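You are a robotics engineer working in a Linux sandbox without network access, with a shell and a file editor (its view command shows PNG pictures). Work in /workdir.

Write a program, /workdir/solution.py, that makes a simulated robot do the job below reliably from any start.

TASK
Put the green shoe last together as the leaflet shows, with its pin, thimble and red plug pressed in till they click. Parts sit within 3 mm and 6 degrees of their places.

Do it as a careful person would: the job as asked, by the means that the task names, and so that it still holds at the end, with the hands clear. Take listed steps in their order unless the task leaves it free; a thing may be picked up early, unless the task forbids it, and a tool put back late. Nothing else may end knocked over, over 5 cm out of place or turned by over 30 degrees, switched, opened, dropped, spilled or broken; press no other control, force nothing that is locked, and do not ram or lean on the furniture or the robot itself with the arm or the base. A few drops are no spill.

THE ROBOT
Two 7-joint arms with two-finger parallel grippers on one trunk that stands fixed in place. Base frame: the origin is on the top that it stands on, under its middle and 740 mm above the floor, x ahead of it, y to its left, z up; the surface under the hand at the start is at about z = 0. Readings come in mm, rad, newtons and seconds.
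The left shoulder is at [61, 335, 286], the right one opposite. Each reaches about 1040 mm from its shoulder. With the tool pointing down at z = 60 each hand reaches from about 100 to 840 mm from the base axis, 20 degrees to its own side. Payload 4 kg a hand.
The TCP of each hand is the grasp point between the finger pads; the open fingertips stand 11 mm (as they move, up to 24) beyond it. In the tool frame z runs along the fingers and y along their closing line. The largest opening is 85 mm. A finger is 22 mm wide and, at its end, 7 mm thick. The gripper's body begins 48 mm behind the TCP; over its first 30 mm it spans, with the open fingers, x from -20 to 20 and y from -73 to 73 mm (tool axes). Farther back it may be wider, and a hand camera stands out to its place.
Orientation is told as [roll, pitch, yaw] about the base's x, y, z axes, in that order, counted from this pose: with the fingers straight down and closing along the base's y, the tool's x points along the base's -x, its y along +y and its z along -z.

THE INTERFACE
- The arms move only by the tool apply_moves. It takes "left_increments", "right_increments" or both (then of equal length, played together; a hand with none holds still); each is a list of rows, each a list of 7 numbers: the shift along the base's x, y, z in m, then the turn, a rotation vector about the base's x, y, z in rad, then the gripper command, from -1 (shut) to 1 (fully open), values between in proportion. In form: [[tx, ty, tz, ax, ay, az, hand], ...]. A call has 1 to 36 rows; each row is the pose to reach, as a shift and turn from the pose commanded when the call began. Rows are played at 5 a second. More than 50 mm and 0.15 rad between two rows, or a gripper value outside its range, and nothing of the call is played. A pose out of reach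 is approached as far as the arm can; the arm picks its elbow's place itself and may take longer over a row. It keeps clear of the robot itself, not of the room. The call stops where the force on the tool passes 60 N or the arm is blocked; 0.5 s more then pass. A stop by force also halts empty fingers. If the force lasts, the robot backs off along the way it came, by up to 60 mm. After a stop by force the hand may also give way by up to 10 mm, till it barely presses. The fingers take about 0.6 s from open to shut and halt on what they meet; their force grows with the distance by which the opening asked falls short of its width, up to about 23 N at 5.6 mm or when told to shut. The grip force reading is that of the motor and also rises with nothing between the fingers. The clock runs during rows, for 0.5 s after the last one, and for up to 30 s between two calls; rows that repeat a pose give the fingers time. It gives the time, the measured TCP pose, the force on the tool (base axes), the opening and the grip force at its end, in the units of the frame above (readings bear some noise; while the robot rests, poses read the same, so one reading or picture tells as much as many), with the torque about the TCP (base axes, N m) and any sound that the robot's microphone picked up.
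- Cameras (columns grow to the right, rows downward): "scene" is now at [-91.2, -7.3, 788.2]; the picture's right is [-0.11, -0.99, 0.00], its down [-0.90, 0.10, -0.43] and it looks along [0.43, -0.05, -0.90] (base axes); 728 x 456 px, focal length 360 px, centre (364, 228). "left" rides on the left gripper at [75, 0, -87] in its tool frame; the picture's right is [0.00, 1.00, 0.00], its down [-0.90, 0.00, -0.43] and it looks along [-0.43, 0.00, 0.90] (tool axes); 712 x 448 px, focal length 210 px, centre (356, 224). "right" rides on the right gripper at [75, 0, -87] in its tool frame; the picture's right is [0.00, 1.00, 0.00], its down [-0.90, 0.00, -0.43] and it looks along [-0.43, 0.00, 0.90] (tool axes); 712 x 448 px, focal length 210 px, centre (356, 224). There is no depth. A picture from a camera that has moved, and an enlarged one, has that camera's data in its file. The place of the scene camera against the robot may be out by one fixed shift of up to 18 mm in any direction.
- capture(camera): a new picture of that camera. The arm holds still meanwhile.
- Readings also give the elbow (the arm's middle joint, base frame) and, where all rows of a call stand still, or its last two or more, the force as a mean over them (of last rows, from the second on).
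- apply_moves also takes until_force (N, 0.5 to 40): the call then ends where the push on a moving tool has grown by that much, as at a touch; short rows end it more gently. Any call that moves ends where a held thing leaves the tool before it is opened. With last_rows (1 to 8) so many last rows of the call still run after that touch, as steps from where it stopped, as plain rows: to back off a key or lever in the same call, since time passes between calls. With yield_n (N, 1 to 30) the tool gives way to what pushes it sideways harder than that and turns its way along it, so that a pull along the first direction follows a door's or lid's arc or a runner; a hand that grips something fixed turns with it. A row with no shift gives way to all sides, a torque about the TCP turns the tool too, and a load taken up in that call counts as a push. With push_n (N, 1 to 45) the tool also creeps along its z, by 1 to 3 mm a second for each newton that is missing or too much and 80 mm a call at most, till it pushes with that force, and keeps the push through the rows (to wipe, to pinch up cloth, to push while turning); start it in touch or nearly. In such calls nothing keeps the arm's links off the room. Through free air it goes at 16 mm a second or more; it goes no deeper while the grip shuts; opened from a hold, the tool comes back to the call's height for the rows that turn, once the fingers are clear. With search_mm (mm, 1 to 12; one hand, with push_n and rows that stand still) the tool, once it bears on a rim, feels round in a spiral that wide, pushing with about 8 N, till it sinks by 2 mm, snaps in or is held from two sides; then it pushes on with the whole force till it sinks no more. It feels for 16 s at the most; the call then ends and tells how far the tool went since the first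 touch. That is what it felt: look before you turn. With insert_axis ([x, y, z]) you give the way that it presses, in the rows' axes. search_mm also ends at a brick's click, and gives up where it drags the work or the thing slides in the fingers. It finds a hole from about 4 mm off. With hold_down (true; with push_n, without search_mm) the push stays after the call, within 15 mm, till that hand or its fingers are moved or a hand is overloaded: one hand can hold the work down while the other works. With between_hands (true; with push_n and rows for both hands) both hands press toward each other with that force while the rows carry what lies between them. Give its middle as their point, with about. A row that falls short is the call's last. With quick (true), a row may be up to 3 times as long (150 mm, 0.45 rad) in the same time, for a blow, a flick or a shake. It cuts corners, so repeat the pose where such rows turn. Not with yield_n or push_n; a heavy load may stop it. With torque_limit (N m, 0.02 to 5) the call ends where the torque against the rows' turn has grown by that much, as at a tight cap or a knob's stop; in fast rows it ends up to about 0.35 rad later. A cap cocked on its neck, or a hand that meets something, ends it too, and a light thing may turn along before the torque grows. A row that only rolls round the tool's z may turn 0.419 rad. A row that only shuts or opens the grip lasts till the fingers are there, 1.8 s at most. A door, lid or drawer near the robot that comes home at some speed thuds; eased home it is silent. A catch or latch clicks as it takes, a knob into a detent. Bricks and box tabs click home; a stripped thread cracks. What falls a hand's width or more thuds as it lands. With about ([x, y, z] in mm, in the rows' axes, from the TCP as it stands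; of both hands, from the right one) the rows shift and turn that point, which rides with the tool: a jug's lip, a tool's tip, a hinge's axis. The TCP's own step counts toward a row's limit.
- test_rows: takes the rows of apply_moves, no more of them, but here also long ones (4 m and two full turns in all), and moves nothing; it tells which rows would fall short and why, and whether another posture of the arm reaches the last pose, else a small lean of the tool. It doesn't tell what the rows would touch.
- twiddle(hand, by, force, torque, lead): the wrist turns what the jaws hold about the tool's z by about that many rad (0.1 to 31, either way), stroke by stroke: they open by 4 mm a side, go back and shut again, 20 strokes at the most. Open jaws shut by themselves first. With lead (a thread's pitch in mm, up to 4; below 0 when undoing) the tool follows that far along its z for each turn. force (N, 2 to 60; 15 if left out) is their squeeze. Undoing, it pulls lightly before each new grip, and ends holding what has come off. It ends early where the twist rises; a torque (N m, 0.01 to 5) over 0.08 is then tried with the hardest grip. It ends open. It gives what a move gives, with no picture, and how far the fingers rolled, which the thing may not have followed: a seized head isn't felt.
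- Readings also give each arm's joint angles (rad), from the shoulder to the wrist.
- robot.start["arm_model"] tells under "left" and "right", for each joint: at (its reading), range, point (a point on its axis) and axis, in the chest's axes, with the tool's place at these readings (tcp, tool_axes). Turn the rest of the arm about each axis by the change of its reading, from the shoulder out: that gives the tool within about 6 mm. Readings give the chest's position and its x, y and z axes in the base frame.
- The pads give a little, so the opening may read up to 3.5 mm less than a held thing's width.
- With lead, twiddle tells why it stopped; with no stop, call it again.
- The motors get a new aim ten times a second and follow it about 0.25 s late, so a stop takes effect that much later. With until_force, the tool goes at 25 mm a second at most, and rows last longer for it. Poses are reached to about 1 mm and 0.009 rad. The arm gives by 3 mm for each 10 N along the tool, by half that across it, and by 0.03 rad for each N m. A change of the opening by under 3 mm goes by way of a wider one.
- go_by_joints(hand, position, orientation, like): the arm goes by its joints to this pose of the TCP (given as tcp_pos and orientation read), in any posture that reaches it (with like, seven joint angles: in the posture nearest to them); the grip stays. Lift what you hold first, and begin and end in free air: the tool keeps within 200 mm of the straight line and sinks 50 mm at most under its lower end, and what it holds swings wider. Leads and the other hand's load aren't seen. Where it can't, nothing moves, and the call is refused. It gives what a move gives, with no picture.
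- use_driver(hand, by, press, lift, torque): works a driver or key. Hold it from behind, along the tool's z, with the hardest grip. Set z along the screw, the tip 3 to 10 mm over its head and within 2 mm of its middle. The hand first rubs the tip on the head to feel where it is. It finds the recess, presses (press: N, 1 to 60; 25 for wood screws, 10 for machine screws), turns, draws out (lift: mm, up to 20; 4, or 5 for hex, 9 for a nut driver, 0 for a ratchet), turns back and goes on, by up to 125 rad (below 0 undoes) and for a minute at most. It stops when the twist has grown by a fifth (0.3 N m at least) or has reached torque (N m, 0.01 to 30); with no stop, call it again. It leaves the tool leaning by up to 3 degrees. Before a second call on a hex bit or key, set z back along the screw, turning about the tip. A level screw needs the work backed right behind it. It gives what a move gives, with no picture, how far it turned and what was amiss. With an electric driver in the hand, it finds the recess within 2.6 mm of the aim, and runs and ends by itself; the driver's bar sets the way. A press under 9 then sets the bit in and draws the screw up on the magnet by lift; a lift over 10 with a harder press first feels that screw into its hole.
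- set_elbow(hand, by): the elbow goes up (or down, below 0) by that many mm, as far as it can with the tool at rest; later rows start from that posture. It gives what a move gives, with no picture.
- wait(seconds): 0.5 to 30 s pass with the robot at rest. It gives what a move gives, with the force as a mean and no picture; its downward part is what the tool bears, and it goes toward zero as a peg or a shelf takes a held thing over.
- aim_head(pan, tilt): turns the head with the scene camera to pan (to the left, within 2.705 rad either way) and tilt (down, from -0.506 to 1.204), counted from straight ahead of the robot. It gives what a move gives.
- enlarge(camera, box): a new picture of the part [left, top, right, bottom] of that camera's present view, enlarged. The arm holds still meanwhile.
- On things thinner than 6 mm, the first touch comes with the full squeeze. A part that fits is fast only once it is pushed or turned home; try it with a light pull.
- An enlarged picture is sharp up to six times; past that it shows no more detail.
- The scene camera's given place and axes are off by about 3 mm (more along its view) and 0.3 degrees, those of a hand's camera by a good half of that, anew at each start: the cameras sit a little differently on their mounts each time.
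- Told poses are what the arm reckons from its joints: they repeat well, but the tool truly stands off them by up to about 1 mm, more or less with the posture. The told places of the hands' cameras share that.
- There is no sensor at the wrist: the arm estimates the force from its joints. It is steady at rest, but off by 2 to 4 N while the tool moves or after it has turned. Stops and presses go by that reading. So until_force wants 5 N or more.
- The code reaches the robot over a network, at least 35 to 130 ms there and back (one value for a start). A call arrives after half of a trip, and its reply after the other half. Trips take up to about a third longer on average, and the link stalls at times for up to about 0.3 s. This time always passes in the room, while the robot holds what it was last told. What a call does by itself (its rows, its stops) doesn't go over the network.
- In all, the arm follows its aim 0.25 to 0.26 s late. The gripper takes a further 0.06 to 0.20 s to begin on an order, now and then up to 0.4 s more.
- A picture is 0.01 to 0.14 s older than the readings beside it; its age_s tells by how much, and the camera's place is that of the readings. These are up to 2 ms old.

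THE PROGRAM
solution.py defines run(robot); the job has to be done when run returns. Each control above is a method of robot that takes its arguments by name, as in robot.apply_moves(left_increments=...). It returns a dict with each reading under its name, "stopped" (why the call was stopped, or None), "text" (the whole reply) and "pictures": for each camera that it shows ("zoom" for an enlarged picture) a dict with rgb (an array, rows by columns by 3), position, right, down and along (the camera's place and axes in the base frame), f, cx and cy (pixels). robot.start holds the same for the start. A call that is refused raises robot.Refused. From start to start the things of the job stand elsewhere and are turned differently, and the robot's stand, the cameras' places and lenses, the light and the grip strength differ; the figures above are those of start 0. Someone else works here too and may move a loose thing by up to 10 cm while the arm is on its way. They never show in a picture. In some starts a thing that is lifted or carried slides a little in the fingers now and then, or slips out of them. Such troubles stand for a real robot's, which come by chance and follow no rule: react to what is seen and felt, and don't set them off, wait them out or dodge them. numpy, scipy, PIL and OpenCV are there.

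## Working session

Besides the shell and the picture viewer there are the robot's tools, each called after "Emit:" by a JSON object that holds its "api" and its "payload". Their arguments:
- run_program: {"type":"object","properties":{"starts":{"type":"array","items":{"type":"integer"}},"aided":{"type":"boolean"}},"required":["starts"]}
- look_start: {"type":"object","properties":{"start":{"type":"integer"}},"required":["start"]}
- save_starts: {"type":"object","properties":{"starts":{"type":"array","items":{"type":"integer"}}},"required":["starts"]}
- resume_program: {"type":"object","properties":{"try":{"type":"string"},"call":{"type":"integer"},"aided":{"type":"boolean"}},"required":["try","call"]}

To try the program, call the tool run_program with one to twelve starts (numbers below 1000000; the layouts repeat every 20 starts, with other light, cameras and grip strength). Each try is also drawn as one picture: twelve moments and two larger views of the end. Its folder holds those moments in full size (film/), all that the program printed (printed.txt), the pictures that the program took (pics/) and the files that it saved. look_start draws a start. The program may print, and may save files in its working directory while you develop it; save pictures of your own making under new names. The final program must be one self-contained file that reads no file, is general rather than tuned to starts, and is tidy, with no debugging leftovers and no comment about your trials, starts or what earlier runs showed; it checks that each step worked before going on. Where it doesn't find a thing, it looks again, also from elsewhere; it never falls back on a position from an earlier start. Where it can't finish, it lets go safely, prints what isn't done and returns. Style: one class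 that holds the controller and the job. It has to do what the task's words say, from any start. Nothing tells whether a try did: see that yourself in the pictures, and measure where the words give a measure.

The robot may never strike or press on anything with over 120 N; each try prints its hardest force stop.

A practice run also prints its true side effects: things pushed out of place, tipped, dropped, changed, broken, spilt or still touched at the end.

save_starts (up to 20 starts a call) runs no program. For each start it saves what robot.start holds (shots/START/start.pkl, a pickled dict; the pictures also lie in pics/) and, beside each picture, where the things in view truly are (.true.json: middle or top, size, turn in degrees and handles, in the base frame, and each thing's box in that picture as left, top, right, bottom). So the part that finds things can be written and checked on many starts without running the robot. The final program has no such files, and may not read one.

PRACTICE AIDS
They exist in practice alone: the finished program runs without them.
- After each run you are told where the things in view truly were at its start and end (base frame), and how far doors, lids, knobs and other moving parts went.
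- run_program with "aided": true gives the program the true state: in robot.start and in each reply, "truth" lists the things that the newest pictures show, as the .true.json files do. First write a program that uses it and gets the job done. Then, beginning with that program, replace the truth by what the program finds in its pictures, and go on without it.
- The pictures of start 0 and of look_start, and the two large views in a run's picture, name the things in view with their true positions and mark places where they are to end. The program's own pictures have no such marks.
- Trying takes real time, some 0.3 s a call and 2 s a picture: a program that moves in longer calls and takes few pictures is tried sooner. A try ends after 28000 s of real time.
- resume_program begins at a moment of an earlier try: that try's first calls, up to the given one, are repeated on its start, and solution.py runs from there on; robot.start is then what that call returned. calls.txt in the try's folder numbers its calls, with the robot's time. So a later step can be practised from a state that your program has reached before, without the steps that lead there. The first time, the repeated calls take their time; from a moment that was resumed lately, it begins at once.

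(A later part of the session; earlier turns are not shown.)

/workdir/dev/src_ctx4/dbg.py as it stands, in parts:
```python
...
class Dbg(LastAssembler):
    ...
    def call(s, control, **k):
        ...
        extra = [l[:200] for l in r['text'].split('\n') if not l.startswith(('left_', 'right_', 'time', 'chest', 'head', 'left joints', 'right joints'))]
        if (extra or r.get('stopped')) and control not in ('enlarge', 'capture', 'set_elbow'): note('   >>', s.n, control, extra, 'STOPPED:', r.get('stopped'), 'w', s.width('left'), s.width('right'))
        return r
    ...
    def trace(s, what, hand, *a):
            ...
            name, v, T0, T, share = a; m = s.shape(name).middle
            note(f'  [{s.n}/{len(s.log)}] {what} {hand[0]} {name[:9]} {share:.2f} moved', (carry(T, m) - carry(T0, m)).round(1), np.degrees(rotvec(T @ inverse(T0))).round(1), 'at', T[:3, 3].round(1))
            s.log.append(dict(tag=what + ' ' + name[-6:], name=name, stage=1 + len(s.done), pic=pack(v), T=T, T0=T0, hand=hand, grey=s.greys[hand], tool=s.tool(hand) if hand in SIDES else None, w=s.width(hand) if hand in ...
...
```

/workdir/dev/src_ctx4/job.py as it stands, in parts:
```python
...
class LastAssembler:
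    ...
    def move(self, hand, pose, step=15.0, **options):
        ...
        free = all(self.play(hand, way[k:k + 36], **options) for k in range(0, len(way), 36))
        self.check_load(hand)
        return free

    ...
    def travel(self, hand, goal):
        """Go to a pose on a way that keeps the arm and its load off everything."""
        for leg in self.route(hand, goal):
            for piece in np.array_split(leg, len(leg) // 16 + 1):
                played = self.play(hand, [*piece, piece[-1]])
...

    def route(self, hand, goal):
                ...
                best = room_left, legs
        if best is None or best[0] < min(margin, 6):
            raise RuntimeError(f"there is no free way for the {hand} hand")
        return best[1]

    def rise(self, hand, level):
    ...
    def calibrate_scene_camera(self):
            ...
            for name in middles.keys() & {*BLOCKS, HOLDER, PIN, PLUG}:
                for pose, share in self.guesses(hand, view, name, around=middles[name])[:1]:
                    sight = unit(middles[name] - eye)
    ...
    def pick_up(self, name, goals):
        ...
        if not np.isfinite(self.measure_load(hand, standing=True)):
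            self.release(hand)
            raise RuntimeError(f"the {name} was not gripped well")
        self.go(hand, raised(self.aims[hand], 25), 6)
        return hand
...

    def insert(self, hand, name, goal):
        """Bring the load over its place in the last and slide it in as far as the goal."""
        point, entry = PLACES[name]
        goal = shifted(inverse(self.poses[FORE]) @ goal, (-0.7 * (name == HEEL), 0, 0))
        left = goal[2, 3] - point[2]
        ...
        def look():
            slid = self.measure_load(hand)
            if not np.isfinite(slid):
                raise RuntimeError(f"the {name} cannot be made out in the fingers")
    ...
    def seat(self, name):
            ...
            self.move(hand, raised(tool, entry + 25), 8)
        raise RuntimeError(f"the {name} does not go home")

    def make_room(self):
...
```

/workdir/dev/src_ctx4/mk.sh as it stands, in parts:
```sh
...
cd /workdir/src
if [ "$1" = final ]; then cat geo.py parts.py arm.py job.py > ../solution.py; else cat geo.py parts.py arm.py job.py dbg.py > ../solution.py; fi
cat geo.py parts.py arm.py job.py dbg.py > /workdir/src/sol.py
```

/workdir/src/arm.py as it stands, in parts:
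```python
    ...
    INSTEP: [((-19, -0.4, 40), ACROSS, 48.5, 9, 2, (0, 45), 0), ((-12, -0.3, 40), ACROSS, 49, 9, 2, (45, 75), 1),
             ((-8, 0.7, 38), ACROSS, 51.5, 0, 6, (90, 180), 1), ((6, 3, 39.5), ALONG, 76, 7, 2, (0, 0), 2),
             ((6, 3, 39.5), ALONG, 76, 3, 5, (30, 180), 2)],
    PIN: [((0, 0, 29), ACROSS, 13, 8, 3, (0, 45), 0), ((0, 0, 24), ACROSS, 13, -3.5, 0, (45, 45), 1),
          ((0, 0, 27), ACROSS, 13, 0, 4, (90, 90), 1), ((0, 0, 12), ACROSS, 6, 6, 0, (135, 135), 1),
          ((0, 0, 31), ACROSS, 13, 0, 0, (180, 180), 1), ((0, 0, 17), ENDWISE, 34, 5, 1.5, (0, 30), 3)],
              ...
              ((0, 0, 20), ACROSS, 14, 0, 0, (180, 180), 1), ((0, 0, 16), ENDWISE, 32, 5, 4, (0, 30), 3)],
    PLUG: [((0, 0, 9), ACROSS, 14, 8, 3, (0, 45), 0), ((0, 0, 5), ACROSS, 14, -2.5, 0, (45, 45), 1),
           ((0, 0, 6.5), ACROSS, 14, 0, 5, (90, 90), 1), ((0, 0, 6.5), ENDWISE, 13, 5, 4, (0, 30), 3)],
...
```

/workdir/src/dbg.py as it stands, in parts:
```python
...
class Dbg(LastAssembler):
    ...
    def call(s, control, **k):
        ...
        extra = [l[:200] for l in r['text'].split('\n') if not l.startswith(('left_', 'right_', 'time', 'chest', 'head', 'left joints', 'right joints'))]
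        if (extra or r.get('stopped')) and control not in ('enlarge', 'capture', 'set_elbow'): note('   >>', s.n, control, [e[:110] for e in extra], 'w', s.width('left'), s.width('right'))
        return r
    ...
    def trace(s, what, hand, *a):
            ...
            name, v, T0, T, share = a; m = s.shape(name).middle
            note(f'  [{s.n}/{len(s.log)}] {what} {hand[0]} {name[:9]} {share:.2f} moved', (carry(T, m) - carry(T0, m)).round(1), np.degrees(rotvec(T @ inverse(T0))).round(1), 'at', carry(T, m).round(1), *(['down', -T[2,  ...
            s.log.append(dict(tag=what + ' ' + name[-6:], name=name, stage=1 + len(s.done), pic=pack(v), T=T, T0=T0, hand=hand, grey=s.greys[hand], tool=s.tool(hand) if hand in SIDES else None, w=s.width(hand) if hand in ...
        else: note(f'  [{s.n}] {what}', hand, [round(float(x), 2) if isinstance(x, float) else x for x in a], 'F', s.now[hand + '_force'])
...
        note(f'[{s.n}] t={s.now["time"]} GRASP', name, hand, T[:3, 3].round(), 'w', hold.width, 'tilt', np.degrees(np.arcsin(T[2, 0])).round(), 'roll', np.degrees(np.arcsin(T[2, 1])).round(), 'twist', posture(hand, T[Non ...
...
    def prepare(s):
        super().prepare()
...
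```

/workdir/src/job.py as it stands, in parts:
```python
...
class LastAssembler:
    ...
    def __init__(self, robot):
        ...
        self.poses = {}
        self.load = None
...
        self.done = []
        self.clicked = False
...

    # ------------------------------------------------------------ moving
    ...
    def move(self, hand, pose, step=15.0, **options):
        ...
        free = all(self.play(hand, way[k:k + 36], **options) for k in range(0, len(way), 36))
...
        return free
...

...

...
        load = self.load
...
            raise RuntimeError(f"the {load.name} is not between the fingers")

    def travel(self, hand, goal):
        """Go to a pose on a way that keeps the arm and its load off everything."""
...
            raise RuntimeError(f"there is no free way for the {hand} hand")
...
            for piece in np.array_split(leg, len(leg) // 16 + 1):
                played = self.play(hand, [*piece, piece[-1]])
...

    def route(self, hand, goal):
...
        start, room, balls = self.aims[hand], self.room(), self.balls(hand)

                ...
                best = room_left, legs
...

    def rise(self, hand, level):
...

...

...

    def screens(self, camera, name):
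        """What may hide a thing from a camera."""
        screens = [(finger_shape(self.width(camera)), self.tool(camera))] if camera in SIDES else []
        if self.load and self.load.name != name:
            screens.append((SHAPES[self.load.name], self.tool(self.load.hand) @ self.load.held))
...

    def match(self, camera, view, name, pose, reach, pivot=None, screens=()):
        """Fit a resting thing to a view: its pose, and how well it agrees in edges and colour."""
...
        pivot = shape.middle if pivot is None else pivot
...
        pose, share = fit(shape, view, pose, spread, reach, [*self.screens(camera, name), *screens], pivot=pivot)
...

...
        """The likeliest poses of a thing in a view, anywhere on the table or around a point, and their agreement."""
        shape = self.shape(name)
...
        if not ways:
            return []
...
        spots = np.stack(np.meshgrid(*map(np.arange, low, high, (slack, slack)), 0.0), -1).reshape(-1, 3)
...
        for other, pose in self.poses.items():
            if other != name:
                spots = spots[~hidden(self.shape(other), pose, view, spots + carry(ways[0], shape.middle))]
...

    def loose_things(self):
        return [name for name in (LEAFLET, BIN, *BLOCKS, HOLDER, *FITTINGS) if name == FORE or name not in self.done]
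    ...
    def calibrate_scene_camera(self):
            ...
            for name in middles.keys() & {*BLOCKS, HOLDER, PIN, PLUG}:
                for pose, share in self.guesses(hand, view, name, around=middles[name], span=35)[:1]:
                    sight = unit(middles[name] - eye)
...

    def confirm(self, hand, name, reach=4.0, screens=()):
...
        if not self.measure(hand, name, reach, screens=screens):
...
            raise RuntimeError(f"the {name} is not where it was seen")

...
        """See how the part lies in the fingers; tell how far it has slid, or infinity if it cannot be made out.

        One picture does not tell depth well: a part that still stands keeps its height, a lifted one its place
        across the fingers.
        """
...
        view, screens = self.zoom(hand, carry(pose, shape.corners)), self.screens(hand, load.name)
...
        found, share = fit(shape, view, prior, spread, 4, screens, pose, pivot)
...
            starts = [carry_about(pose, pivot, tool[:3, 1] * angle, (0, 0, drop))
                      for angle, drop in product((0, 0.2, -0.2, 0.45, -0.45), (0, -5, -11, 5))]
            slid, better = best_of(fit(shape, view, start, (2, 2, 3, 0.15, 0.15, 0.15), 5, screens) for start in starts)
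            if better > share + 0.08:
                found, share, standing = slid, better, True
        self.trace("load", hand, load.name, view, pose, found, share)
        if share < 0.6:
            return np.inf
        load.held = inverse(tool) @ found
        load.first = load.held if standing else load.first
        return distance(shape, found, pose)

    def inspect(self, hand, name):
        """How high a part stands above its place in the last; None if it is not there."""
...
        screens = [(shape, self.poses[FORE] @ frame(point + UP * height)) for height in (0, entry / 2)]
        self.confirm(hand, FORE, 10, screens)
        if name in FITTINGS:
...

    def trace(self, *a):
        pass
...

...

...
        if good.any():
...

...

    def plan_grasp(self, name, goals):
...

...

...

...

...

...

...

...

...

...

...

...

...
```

```bash
cd /workdir/src; python3 - <<'E'
def sub(s, old, new):
    assert s.count(old) == 1, (s.count(old), old)
    return s.replace(old, new)
def span(s, a, b, new):
    i = s.index(a); k = s.index(b, i); return s[:i] + new + s[k:]

r=open('arm.py').read()
r=sub(r,"((0, 0, 33), ACROSS, 13, 3.5, 0, (135, 135), 1)","((0, 0, 12), ACROSS, 6, 6, 0, (135, 135), 1)")
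r=sub(r,"((-8, 0, 38), ACROSS, 50, 0, 6, (90, 180), 1)","((-8, 0.7, 38), ACROSS, 51.5, 0, 6, (90, 180), 1)")
r=sub(r,"((0, 0, 4), ACROSS, 14, -2.5, 0, (45, 45), 1)","((0, 0, 5), ACROSS, 14, -2.5, 0, (45, 45), 1)")
open('arm.py','w').write(r)

p=open('parts.py').read()
p=sub(p,'''    for (axis, lean), share in''','''    if name == PLUG:
        ways += [(shifted(upright, height * UP), height / 3, upright) for height in (4.5, 6, 8)]
    for (axis, lean), share in''')
open('parts.py','w').write(p)

j=open('job.py').read()
j=sub(j,'''        self.load = None
        self.done = []
        self.clicked = False
''','''        self.load = None
        self.let_go_at = {}
        self.done = []
        self.clicked = False
        self.setbacks = 0
        self.dice = np.random.default_rng(0)
''')
j=span(j,"    def check_load(","    def travel(",'''    def unload(self):
        """Note where the load leaves the hand; give its pose."""
        load, self.load = self.load, None
        self.let_go_at[load.name] = self.tool(load.hand) @ load.held
        return self.let_go_at[load.name]

    def check_load(self):
        load = self.load
        if load and ("left the tool" in (self.now.get("stopped") or "") or self.width(load.hand) < load.width / 4):
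            self.unload()
            raise RuntimeError(f"the {load.name} is not between the fingers")

''')
j=j.replace("self.check_load(hand)","self.check_load()")
j=span(j,"    def level_under(","    def loose_things(",'''    def level_under(self, name, points):
        """The height at which a thing would rest over each of the points: on the table, the holder or the last."""
        bases = [self.cloud(base) for base in (HOLDER, FORE) if base in self.poses and name not in (FORE, *FIXTURES)]
        return top_over(np.vstack(bases), points) if bases else np.zeros(points.shape[:-1])

    def neighbours(self, name):
        return [(self.shape(other), pose) for other, pose in self.poses.items()
                if other != name and other in (*BLOCKS, HOLDER)]

    def screens(self, camera, name):
        """What may hide a thing from a camera."""
        screens = [(finger_shape(self.width(camera)), self.tool(camera))] if camera in SIDES else []
        if self.load and self.load.name != name:
            screens.append((SHAPES[self.load.name], self.tool(self.load.hand) @ self.load.held))
        return screens + self.neighbours(name)

    def match(self, camera, view, name, pose, reach, pivot=None, screens=()):
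        """Fit a resting thing to a view: its pose, and how well it agrees in edges and colour."""
        shape, upright = self.shape(name), abs(pose[2, 2]) > 0.9999
        pivot = shape.middle if pivot is None else pivot
        tilt = 1e-4 if upright else 0.15 if name in BLOCKS else 0.05
        spread = (reach, reach, shape.radius / (25 if upright else 8), tilt, tilt, reach / shape.radius)
        pose, share = fit(shape, view, pose, spread, reach, [*self.screens(camera, name), *screens], pivot=pivot)
        if upright or carry(pose, shape.corners)[:, 2].min() < 12:
            level = self.level_under(name, carry(pose, shape.middle)) if upright else 0
            pose = resting(shape, pose, level, carry(pose, pivot) - view.eye)
        shown, whole = (len(contour(shape, pose, view.eye, 3, others)[0]) for others in (self.neighbours(name), ()))
        return pose, share * min(1, shown / (0.7 * whole + 1e-9)) * has_tint(view, shape, pose, TINTS[name])

    def guesses(self, camera, view, name, disorder=0, around=None, span=130):
        """The likeliest poses of a thing in a view, anywhere on the table or around a point, and their agreement."""
        shape = self.shape(name)
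        slack, ways = slack_for(shape), rests(name, shape, disorder)
        if not ways:
            return []
        low, high = ((-150, -680), (780, 680)) if around is None else (around[:2] - span, around[:2] + span)
        spots = np.stack(np.meshgrid(*map(np.arange, low, high, (slack, slack)), 0.0), -1).reshape(-1, 3)
        spots[:, 2] = self.level_under(name, spots)
        for other, pose in self.poses.items():
            if other != name:
                spots = spots[~hidden(self.shape(other), pose, view, spots + carry(ways[0], shape.middle))]
        poses = scan(shape, TINTS[name], view, ways, spots, slack)[:5 + 5 * disorder] if len(spots) else []
        return sorted((self.match(camera, view, name, pose, 2 * slack) for pose in poses), key=lambda one: -one[1])

    def find(self, camera, view, name, around=None):
        """Search a view for a thing and make sure of it in an enlarged picture.

        It is looked for upright, then fallen over, then caught askew near where it left the hand.
        """
        searches = [(around, 0.8), (around, 0.76)]
        if name in self.let_go_at:
            searches.append((carry(self.let_go_at[name], SHAPES[name].middle), 0.0))
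        found = [(self.poses.get(name), {THIMBLE: 0.74, BIN: 0.5}.get(name, 0.6))]
        for disorder, (centre, enough) in enumerate(searches):
            for pose, share in self.guesses(camera, view, name, disorder, centre)[:3]:
                if share > 0.5 and best_of(found)[1] < 0.82:
                    close = self.zoom(camera, carry(pose, self.shape(name).corners), 15)
                    pose, share = self.match(camera, close, name, pose, 3)
                    found.append((pose, share - 0.04 * disorder))
                    self.trace("find", camera, name, close, pose, *found[-1])
            if best_of(found)[1] > enough:
                break
        if best_of(found)[0] is not None:
            self.poses[name] = best_of(found)[0]

''')
j=sub(j,"self.guesses(hand, view, name, around=middles[name])[:1]","self.guesses(hand, view, name, around=middles[name], span=35)[:1]")
j=span(j,"    def confirm(","    def trace(",'''    def confirm(self, hand, name, reach=4.0, screens=()):
        """Measure a thing; if it is not there, look around for it and break off the step."""
        if not self.measure(hand, name, reach, screens=screens):
            middle = carry(self.poses.pop(name), SHAPES[name].middle)
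            if not self.load:
                self.find(hand, self.overview(hand), name, middle)
            raise RuntimeError(f"the {name} is not where it was seen")

    def measure_load(self, standing=False):
        """See how the part lies in the fingers; tell how far it has slid, or infinity if it cannot be made out.

        One picture does not tell depth well: a part that still stands keeps its height, a lifted one its place
        across the fingers.
        """
        load, hand = self.load, self.load.hand
        shape, tool = SHAPES[load.name], self.tool(hand)
        pose, prior = tool @ load.held, tool @ load.first
        view, screens = self.zoom(hand, carry(pose, shape.corners)), self.screens(hand, load.name)
        self.check_load()
        pivot = carry(inverse(load.first), (0, 0, fingertip(load.width) - 5))
        spread = (2, 2, 0.15, 0.05, 0.05, 0.1) if standing else (0.15, 0.15, 3, 0.1, 0.1, 0.1)
        found, share = fit(shape, view, prior, spread, 4, screens, pose, pivot)
        if share < 0.8 and not standing:
            starts = [carry_about(pose, pivot, tool[:3, 1] * angle, (0, 0, drop))
                      for angle, drop in product((0, 0.2, -0.2, 0.45, -0.45), (0, -5, -11, 5))]
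            slid, better = best_of(fit(shape, view, start, (2, 2, 3, 0.15, 0.15, 0.15), 5, screens) for start in starts)
            if better > share + 0.08:
                found, share, standing = slid, better, True
        self.trace("load", hand, load.name, view, pose, found, share)
        if share < 0.6:
            return np.inf
        load.held = inverse(tool) @ found
        load.first = load.held if standing else load.first
        return distance(shape, found, pose)

    def inspect(self, hand, name):
        """How high a part stands above its place in the last; None if it is not there."""
        shape, (point, entry) = SEATED[name], PLACES[name]
        screens = [(shape, self.poses[FORE] @ frame(point + UP * height)) for height in (0, entry / 2)]
        self.confirm(hand, FORE, 10, screens)
        if name in FITTINGS:
            self.measure(hand, FORE, 2, MOUTHS[name], screens)
        seat = self.poses[FORE] @ frame(point)
        view = self.zoom(hand, np.vstack([carry(raised(seat, height), shape.corners) for height in (0, entry)]))
        spread, screens = (0.3, 0.3, 3, 0.02, 0.02, 0.02), self.screens(hand, name)
        pose, share = best_of(fit(shape, view, raised(seat, z), spread, 3, screens) for z in np.arange(0, entry, 3))
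        self.trace("inspect", hand, name, view, seat, pose, share)
        height = pose[2, 3] - seat[2, 3]
        in_line = length((pose - seat)[:2, 3]) < 2.5 and -3 < height < entry + 3
        return height if share > 0.6 and in_line and has_tint(view, shape, pose, TINTS[name]) else None

''')
j=span(j,"    def plan_grasp(","    def station(",'''    def goals(self, name, poses, prices=0.0, in_last=False):
        """Poses in which to take or leave a part, with their prices and with what stands in the way."""
        return SimpleNamespace(poses=np.array(poses), prices=np.zeros(len(poses)) + prices,
                               room=self.room(name, FORE if in_last else name),
                               last=tree(self.cloud(FORE)) if in_last else None)

    def costs(self, hand, hold, goals):
        """What each of the goals costs with the part held thus; infinite where it cannot be done."""
        tools, balls = goals.poses @ inverse(hold.held), hand_balls(hold.width + 8)
        good = (tools[:, 2, 2] < -0.45) & (abs(tools[:, 2, 1]) < 0.5)
        good[good] = lowest(tools[good], balls) > 0.4
        costs = goals.prices.copy()
        if goals.last:
            good[good] = gap(goals.last, tools[good], balls, 3) > 1.2
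            costs += 2 * np.maximum(0, -tools[:, 2, 0])
            if hold.name in BLOCKS:
                good &= tools[:, :3, 0] @ self.poses[FORE][:3, 0] > 0.5
        if good.any():
            costs[good] += effort(hand, tools[good], opening_for(hold.width), goals.room)
        return np.where(good, costs, np.inf)

    def whim(self, count=None):
        """A random surcharge that grows with each setback, so that a plan that fails is not tried for ever."""
        return 0.7 * max(0, self.setbacks - 1) * self.dice.random(count)

    def plan_grasp(self, name, goals):
        """The best hand, hold and tool pose, in the part's frame, to take it to one of the goals; None if none does."""
        spins = [frame(turn=spin) for spin in turns(24 if name in FITTINGS else 1)]
        here, choices = self.goals(name, self.poses[name] @ spins), []
        for hand, hold in product(SIDES, holds(name)):
            costs = self.costs(hand, hold, here) + hold.price + self.whim(len(spins))
            choices.append((costs.min(), hand, hold, spins[costs.argmin()] @ inverse(hold.held)))
        least, best = np.inf, None
        for cost, hand, hold, tool in sorted(choices, key=lambda choice: choice[0]):
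            if cost < least:
                cost += self.costs(hand, hold, goals).min()
                if cost < least:
                    least, best = cost, (hand, hold, tool)
        return best

    def places(self, name):
        """The poses in which the fingers may leave a part in the last."""
        point, entry = PLACES[name]
        ways = [(0, 0)]
        if name in FITTINGS:
            heights = {PIN: range(1, 12, 2), THIMBLE: range(1, 22, 2), PLUG: range(1, 8)}[name]
            ways = list(product(heights, turns(24)))
        poses = [self.poses[FORE] @ frame(point + UP * z, yaw) for z, yaw in ways]
        return self.goals(name, poses, [z / entry for z, _ in ways], in_last=True)

    def spots(self, name):
        """Poses on free parts of the table, priced by the moves that it takes to get a part from there to its place."""
        room, points = self.room(name), np.array(list(product(range(140, 480, 30), range(-270, 271, 30), [0.0])))
        free = np.minimum(room.query(points + 20 * UP)[0] - SHAPES[name].radius, 70)
        tools = np.array([tool_pose(point + 40 * UP, np.pi) for point in points])
        efforts = np.minimum([effort(hand, tools, WIDEST, room) for hand in SIDES], 8)
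        prices = np.where(free > 10, (70 - free) / 15, 30) + efforts.mean(0) + efforts.min(0)
        chosen = []
        for k in np.argsort(prices):
            if len(chosen) < 5 and all(length(points[k] - points[other]) > 55 for other in chosen):
                chosen.append(k)
        ways = [(frame(points[k], yaw) @ pose, prices[k] - prices.min() + price, frame(points[k], yaw) @ settled)
                for k, yaw, (pose, price, settled) in product(chosen, turns(12), leavings(name))]
        poses, prices, settled = (np.array(column) for column in zip(*ways))
        goals = self.goals(name, poses, prices)
        if name != FORE and FORE in self.poses:
            pairs, places = list(product(SIDES, holds(name))), self.places(name)
            moves = np.array([self.costs(hand, hold, goals) + hold.price for hand, hold in pairs])
            placing = in_hand = np.array([self.costs(hand, hold, places).min() for hand, hold in pairs])
            settles = cKDTree(poses.reshape(-1, 16)).query(settled.reshape(-1, 16))[1]
            for _ in range(4):
                onward = (moves + in_hand[:, None]).min(0)[settles] + 10
                in_hand = np.minimum(placing, (moves + onward).min(1))
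            goals.prices += np.minimum(onward, 200)
        return goals

    def stands(self, poses):
        """The best of these poses for the forepart, priced by how awkward each makes the rest of the job."""
        moved = length(poses[:, :2, 3] - self.poses[FORE][:2, 3])
        free = np.minimum(np.where(moved > 0, gap(self.room(FORE), poses, as_balls(SHAPES[FORE].few), 60), 60),
                          gap(self.room(FORE, HEEL), poses, as_balls(SHAPES[HEEL].few), 60))
        costs = np.where(free > 12, (60 - free) / 15, 30) + moved / 600
        for count, name in zip((800, 300, 150, 100), (HEEL, INSTEP, PIN, THIMBLE)):
            order = np.argsort(costs)[:count]
            poses, costs = poses[order], costs[order]
            if name in BLOCKS:
                tools = [max((inverse(hold.held) for hold in holds(name)), key=lambda tool: tool[0, 0] - tool[2, 2])]
            else:
                tools = presses(name)[::3 if name == THIMBLE else 1]
            room, opening = self.room(*BLOCKS[:2 if name == HEEL else 3]), opening_for(holds(name)[0].width)
            efforts = [np.min([effort(hand, poses @ tool, opening, room) for tool in tools], 0) for hand in SIDES]
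            costs = costs + np.minimum(np.min(efforts, 0), 20) + np.minimum(efforts, 6).mean(0) / 2
        return self.goals(FORE, poses, costs)

''')
j=span(j,"    def pick_up(","    def insert(",'''    def pick_up(self, name, hand, hold, grasp):
        """Take a part where it lies; grasp is the tool's pose in the part's frame."""
        self.make_way_for(hand)
        self.openings[hand] = opening_for(hold.width)
        balls = hand_balls(self.openings[hand])

        def hover(level):
            tool = self.poses[name] @ grasp
            return drawn_back(tool, level - lowest(tool[None], hand_balls(hold.width))[0] + 60 * max(0, -tool[2, 0]))

        top = self.cloud(name)[:, 2].max()
        self.travel(hand, hover(max(105, top + 25)))
        self.confirm(hand, name, 10)
        way = np.array([drawn_back(self.poses[name] @ grasp, height) for height in (0, 20, 45, 75)])
        for other in [other for other in self.poses if other != name]:
            if gap(tree(self.cloud(other)), way, balls).min() < 12:
                self.measure(hand, other, 8)
        if gap(self.room(name), way, balls).min() < 1.5:
            raise RuntimeError(f"there is no room for the fingers at the {name}")
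        self.go(hand, hover(top + 15))
        self.confirm(hand, name)
        if lowest((self.poses[name] @ grasp)[None], hand_balls(hold.width))[0] < -1:
            raise RuntimeError(f"the {name} does not lie as it seemed to")
        self.go(hand, hover(top + 4))
        self.go(hand, self.poses[name] @ grasp, 6, until_force=10)
        self.grip(hand, 0, touching=True)
        held = inverse(self.tool(hand)) @ self.poses.pop(name)
        held[1, 3] -= (held @ grasp)[1, 3]
        self.load = SimpleNamespace(name=name, hand=hand, width=hold.width, held=held, first=held)
        if not -6.5 < self.width(hand) - hold.width < 3.5:
            self.release()
            raise RuntimeError(f"the {name} was not gripped well")
        self.measure_load(standing=True)
        self.go(hand, raised(self.aims[hand], 25), 6)

    def holding(self, pose):
        """The tool's pose that brings the load to this pose."""
        return pose @ inverse(self.load.held)

    def release(self):
        """Let go of the load and draw the fingers off it."""
        load, pose = self.load, self.unload()
        self.grip(load.hand, max(load.width, 13) + (22 if load.name in BLOCKS else 9), touching=True)
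        short = carry(pose, SHAPES[load.name].corners)[:, 2].max() - lowest(self.aims[load.hand][None], self.balls(load.hand))[0]
        self.move(load.hand, drawn_back(self.aims[load.hand], max(0, short) + 15))

    def set_down(self, goals):
        """Leave the load on the table, in the cheapest of the goals to which there is a way."""
        name, hand = self.load.name, self.load.hand
        costs = self.costs(hand, self.load, goals) + self.whim(len(goals.poses))
        choices = [goals.poses[k] for k in np.argsort(costs)[:25] if np.isfinite(costs[k])]
        pose = next((pose for pose in choices if self.route(hand, self.holding(raised(pose, 30)))), None)
        if pose is None:
            raise RuntimeError(f"there is no place in reach for the {name}")
        self.travel(hand, self.holding(raised(pose, 30)))
        self.measure_load()
        if self.move(hand, self.holding(raised(pose, 5)), 5, until_force=10):
            self.move(hand, self.holding(raised(pose, -0.7)), 2, touching=True, until_force=12)
        self.release()
        if pose[2, 2] > 0.9999:
            self.poses[name] = resting(SHAPES[name], pose)

''')
j=sub(j,'''    def insert(self, hand, name, goal):
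        """Bring the load over its place in the last and slide it in as far as the goal."""
        point, entry = PLACES[name]
''','''    def insert(self, goal):
        """Bring the load over its place in the last and slide it in as far as the goal."""
        name, hand = self.load.name, self.load.hand
        point, entry = PLACES[name]
''')
j=sub(j,"slid = self.measure_load(hand)\n","slid = self.measure_load()\n")
j=sub(j,'''                self.release(hand)
                return
''','''                self.release()
                return
''')
j=sub(j,'''        raise RuntimeError(f"the {name} does not go home")
''','''        return False
''')
j=span(j,"    def make_room(","    def prepare(",'''    def make_room(self):
        """Move the forepart if the last cannot well be built where it lies."""
        here = self.stands(self.poses[FORE][None]).prices[0]
        if here > GOOD_STAND or self.poses[FORE][2, 2] < 0.999:
            grid = product(range(140, 480, 30), range(-150, 151, 30), turns(12))
            goals = self.stands(np.array([frame((x, y, 0), yaw) for x, y, yaw in grid]))
            self.trace("stand", "left", here, goals.prices.min())
            plan = self.plan_grasp(FORE, goals)
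            if plan and (here > goals.prices.min() + 2 or self.poses[FORE][2, 2] < 0.999):
                self.pick_up(FORE, *plan)
                self.set_down(goals)
                self.survey([FORE])

    def bring(self, name):
        """Take a part to its place in the last, or else to where it can be taken better."""
        self.survey([FORE, name])
        if name == HEEL and FORE in self.poses and name in self.poses:
            self.make_room()
        if FORE not in self.poses or name not in self.poses:
            raise RuntimeError(f"the {name if FORE in self.poses else FORE} cannot be found")
        plan = self.plan_grasp(name, self.places(name)) or self.plan_grasp(name, self.spots(name))
        if not plan:
            raise RuntimeError(f"neither hand can get at the {name}")
        self.pick_up(name, *plan)
        places = self.places(name)
        costs = self.costs(self.load.hand, self.load, places)
        if np.isfinite(costs.min()):
            self.clicked = False
            self.insert(places.poses[costs.argmin()])
        else:
            self.set_down(self.spots(name))

    def clear_hands(self):
        """Put down what is held and lift the hands off the work."""
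        if self.load:
            name, hand = self.load.name, self.load.hand
            self.rise(hand, 95 if gap(self.room(), self.aims[hand][None], self.balls(hand))[0] < 10 else 25)
            self.set_down(self.spots(name))
        for hand in SIDES:
            if self.openings[hand] == 0:
                self.grip(hand, self.width(hand) + 10, touching=True)
            self.rise(hand, 125)

    def may_be_seated(self, name):
        """Whether a part left the hand over its place and has not been seen elsewhere since."""
        if name in self.poses or name not in self.let_go_at:
            return False
        if FORE not in self.poses:
            self.survey([FORE])
        return FORE in self.poses and length(self.let_go_at[name][:2, 3] - carry(self.poses[FORE], PLACES[name][0])[:2]) < 110

    def install(self, name):
        """Get one part home, trying anew after mishaps; tell whether it is done."""
        self.clicked, self.setbacks = False, 0
        for _ in range(16):
            try:
                self.clear_hands()
                if self.may_be_seated(name) and self.seat(name):
                    self.done.append(name)
                    return True
                self.bring(name)
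            except RuntimeError as trouble:
                self.setbacks += 1
                print(f"Trying again: {trouble}.")
        return False

''')
j=sub(j,'''                self.release(hand)
        self.park(*SIDES)''','''                self.release()
        self.park(*SIDES)''')
j=sub(j,'''        for leg in self.route(hand, goal):
''','''        legs = self.route(hand, goal)
        if not legs:
            raise RuntimeError(f"there is no free way for the {hand} hand")
        for leg in legs:
''')
j=sub(j,'''    def route(self, hand, goal):
''','''    def route(self, hand, goal):
        """The legs, as tool poses, of the lowest free way to a pose; none if there is no such way."""
''')
j=sub(j,'''        if best is None or best[0] < min(margin, 6):
            raise RuntimeError(f"there is no free way for the {hand} hand")
        return best[1]
''','''        return best[1] if best and best[0] >= min(margin, 6) else []
''')
open('job.py','w').write(j)

d=open('dbg.py').read()
d=span(d,"    def plan_grasp(","    def prepare(",'''    def pick_up(s, name, hand, hold, grasp):
        T = s.poses[name] @ grasp
        note(f'[{s.n}] t={s.now["time"]} GRASP', name, hand, T[:3, 3].round(), 'w', hold.width, 'tilt', np.degrees(np.arcsin(T[2, 0])).round(), 'roll', np.degrees(np.arcsin(T[2, 1])).round(), 'twist', posture(hand, T[None])[1].round(2), 'down', -s.poses[name][2, :3].round(2), 'cpu', round(time.process_time()))
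        super().pick_up(name, hand, hold, grasp); note('   width', s.width(hand))
    def release(s):
        l = s.load; T = s.tool(l.hand)
        note(f'[{s.n}] RELEASE', l.name, 'w', s.width(l.hand), 'tilt', np.degrees(np.arcsin(T[2, 0])).round(), 'down', -(T @ l.held)[2, :3].round(2), 'at', carry(T @ l.held, SHAPES[l.name].middle).round())
        super().release()
''')
d=d.replace("note('   >>', s.n, control, extra, 'STOPPED:', r.get('stopped'),","note('   >>', s.n, control, [e[:110] for e in extra],")
d=d.replace("'at', T[:3, 3].round(1))","'at', carry(T, m).round(1), *(['down', -T[2, :3].round(2)] if what == 'find' else []))")
open('dbg.py','w').write(d)
E
./mk.sh; grep -n "WIDTHS\|grasps(\|plan_goal" sol.py; cat plan0.py t3.py
```

```text
from sol import *
import json,sys,builtins
print=builtins.print
class R: pass
for st in (eval(sys.argv[1]) if len(sys.argv)>1 else range(20)):
    r=R(); r.start=pickle.load(open(f'../shots/{st}/start.pkl','rb')); s=Dbg(r); LINES.clear()
    for c in ('scene','left','right'):
        for t in json.load(open(f'../shots/{st}/pics/000_{c}.true.json'))['things']:
            if t['name'] in SHAPES: s.poses[t['name']]=true_pose(t)
    t=time.time(); here=s.stands(s.poses[FORE][None]).costs[0]
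    grid = product(range(140, 480, 30), range(-150, 151, 30), turns(12))
    goals = s.stands(np.array([frame((x, y, 0), yaw) for x, y, yaw in grid])); best=goals.costs.min()
    out=[f'{st} here {here:.1f} best {best:.1f} ({time.time()-t:.0f}s)']
    def desc(n,hand,hold,goals):
        T=s.poses[n]@hold; e=effort(hand,T[None],opening_for(n),s.room(n))[0]; c,g=s.plan_goal(hand,n,inverse(hold),goals)
        out.append(f"{n.split()[-1][:4] if n!=HEEL else 'heel'} {hand[0]} {np.degrees(np.arcsin(T[2,0])):.0f} {e:.1f}>{c:.1f}"); return c,g
    try:
        if here>GOOD_STAND and here>best+2:
            goals.costs-=best; hand,hold=s.plan_grasp(FORE,goals); c,g=desc(FORE,hand,hold,goals); s.poses[FORE]=g
        for n in (HEEL,INSTEP)+FITTINGS:
            if n not in s.poses: continue
            for k in range(3):
                goals=s.places(n); hand,hold=s.plan_grasp(n,goals); c,g=desc(n,hand,hold,goals)
                if np.isfinite(c): break
                c,g=s.plan_goal(hand,n,inverse(hold),s.spots(n)); s.poses[n]=g; out.append(f'down {c:.1f}')
            del s.poses[n]; s.station(n); s.done.append(n)
    except RuntimeError as e: out.append('!!!! '+str(e))
    print(' | '.join(out),flush=True)
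from sol import *
import json,sys,builtins
print=builtins.print
class R: pass
def mk(st):
    r=R(); r.start=pickle.load(open(f'../shots/{st}/start.pkl','rb')); s=Dbg(r)
    for c in ('scene','left','right'):
        for t in json.load(open(f'../shots/{st}/pics/000_{c}.true.json'))['things']:
            if t['name'] in SHAPES: s.poses[t['name']]=true_pose(t)
    return s
if __name__=='__main__':
    s=mk(8); s.done=[HEEL]; del s.poses[HEEL]; print(show(s.poses[FORE]),show(s.poses[INSTEP]))
    holds,c,_=grasps(INSTEP); g=s.places(INSTEP); last=cKDTree(s.cloud(FORE))
    for h,k in zip(holds,c):
        T=s.poses[INSTEP]@h; U=s.poses[FORE]@h
        print(np.degrees(np.arcsin(T[2,0])).round(), h[0,0].round(1),[ (effort(hd,T[None],78,s.room(INSTEP))[0].round(1), s.plan_goal(hd,INSTEP,inverse(h),g)[0].round(1), posture(hd,U[None])[0].round()) for hd in SIDES], gap(last,U[None],hand_balls(56)).round(1))
    pts=s.room().data; print(len(pts))
    tools=np.array([tool_pose((x,y,50),a) for x in range(140,480,60) for y in range(-150,150,60) for a in turns(6)])
    for kw in ({},dict(balanced_tree=False),dict(balanced_tree=False,compact_nodes=False),dict(leafsize=64),dict(leafsize=48,balanced_tree=False,compact_nodes=False)):
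        t=time.time(); tr=cKDTree(pts,**kw); t1=time.time(); gap(tr,tools,hand_balls(80)); print(kw,round(t1-t,3),round(time.time()-t1,3))
```

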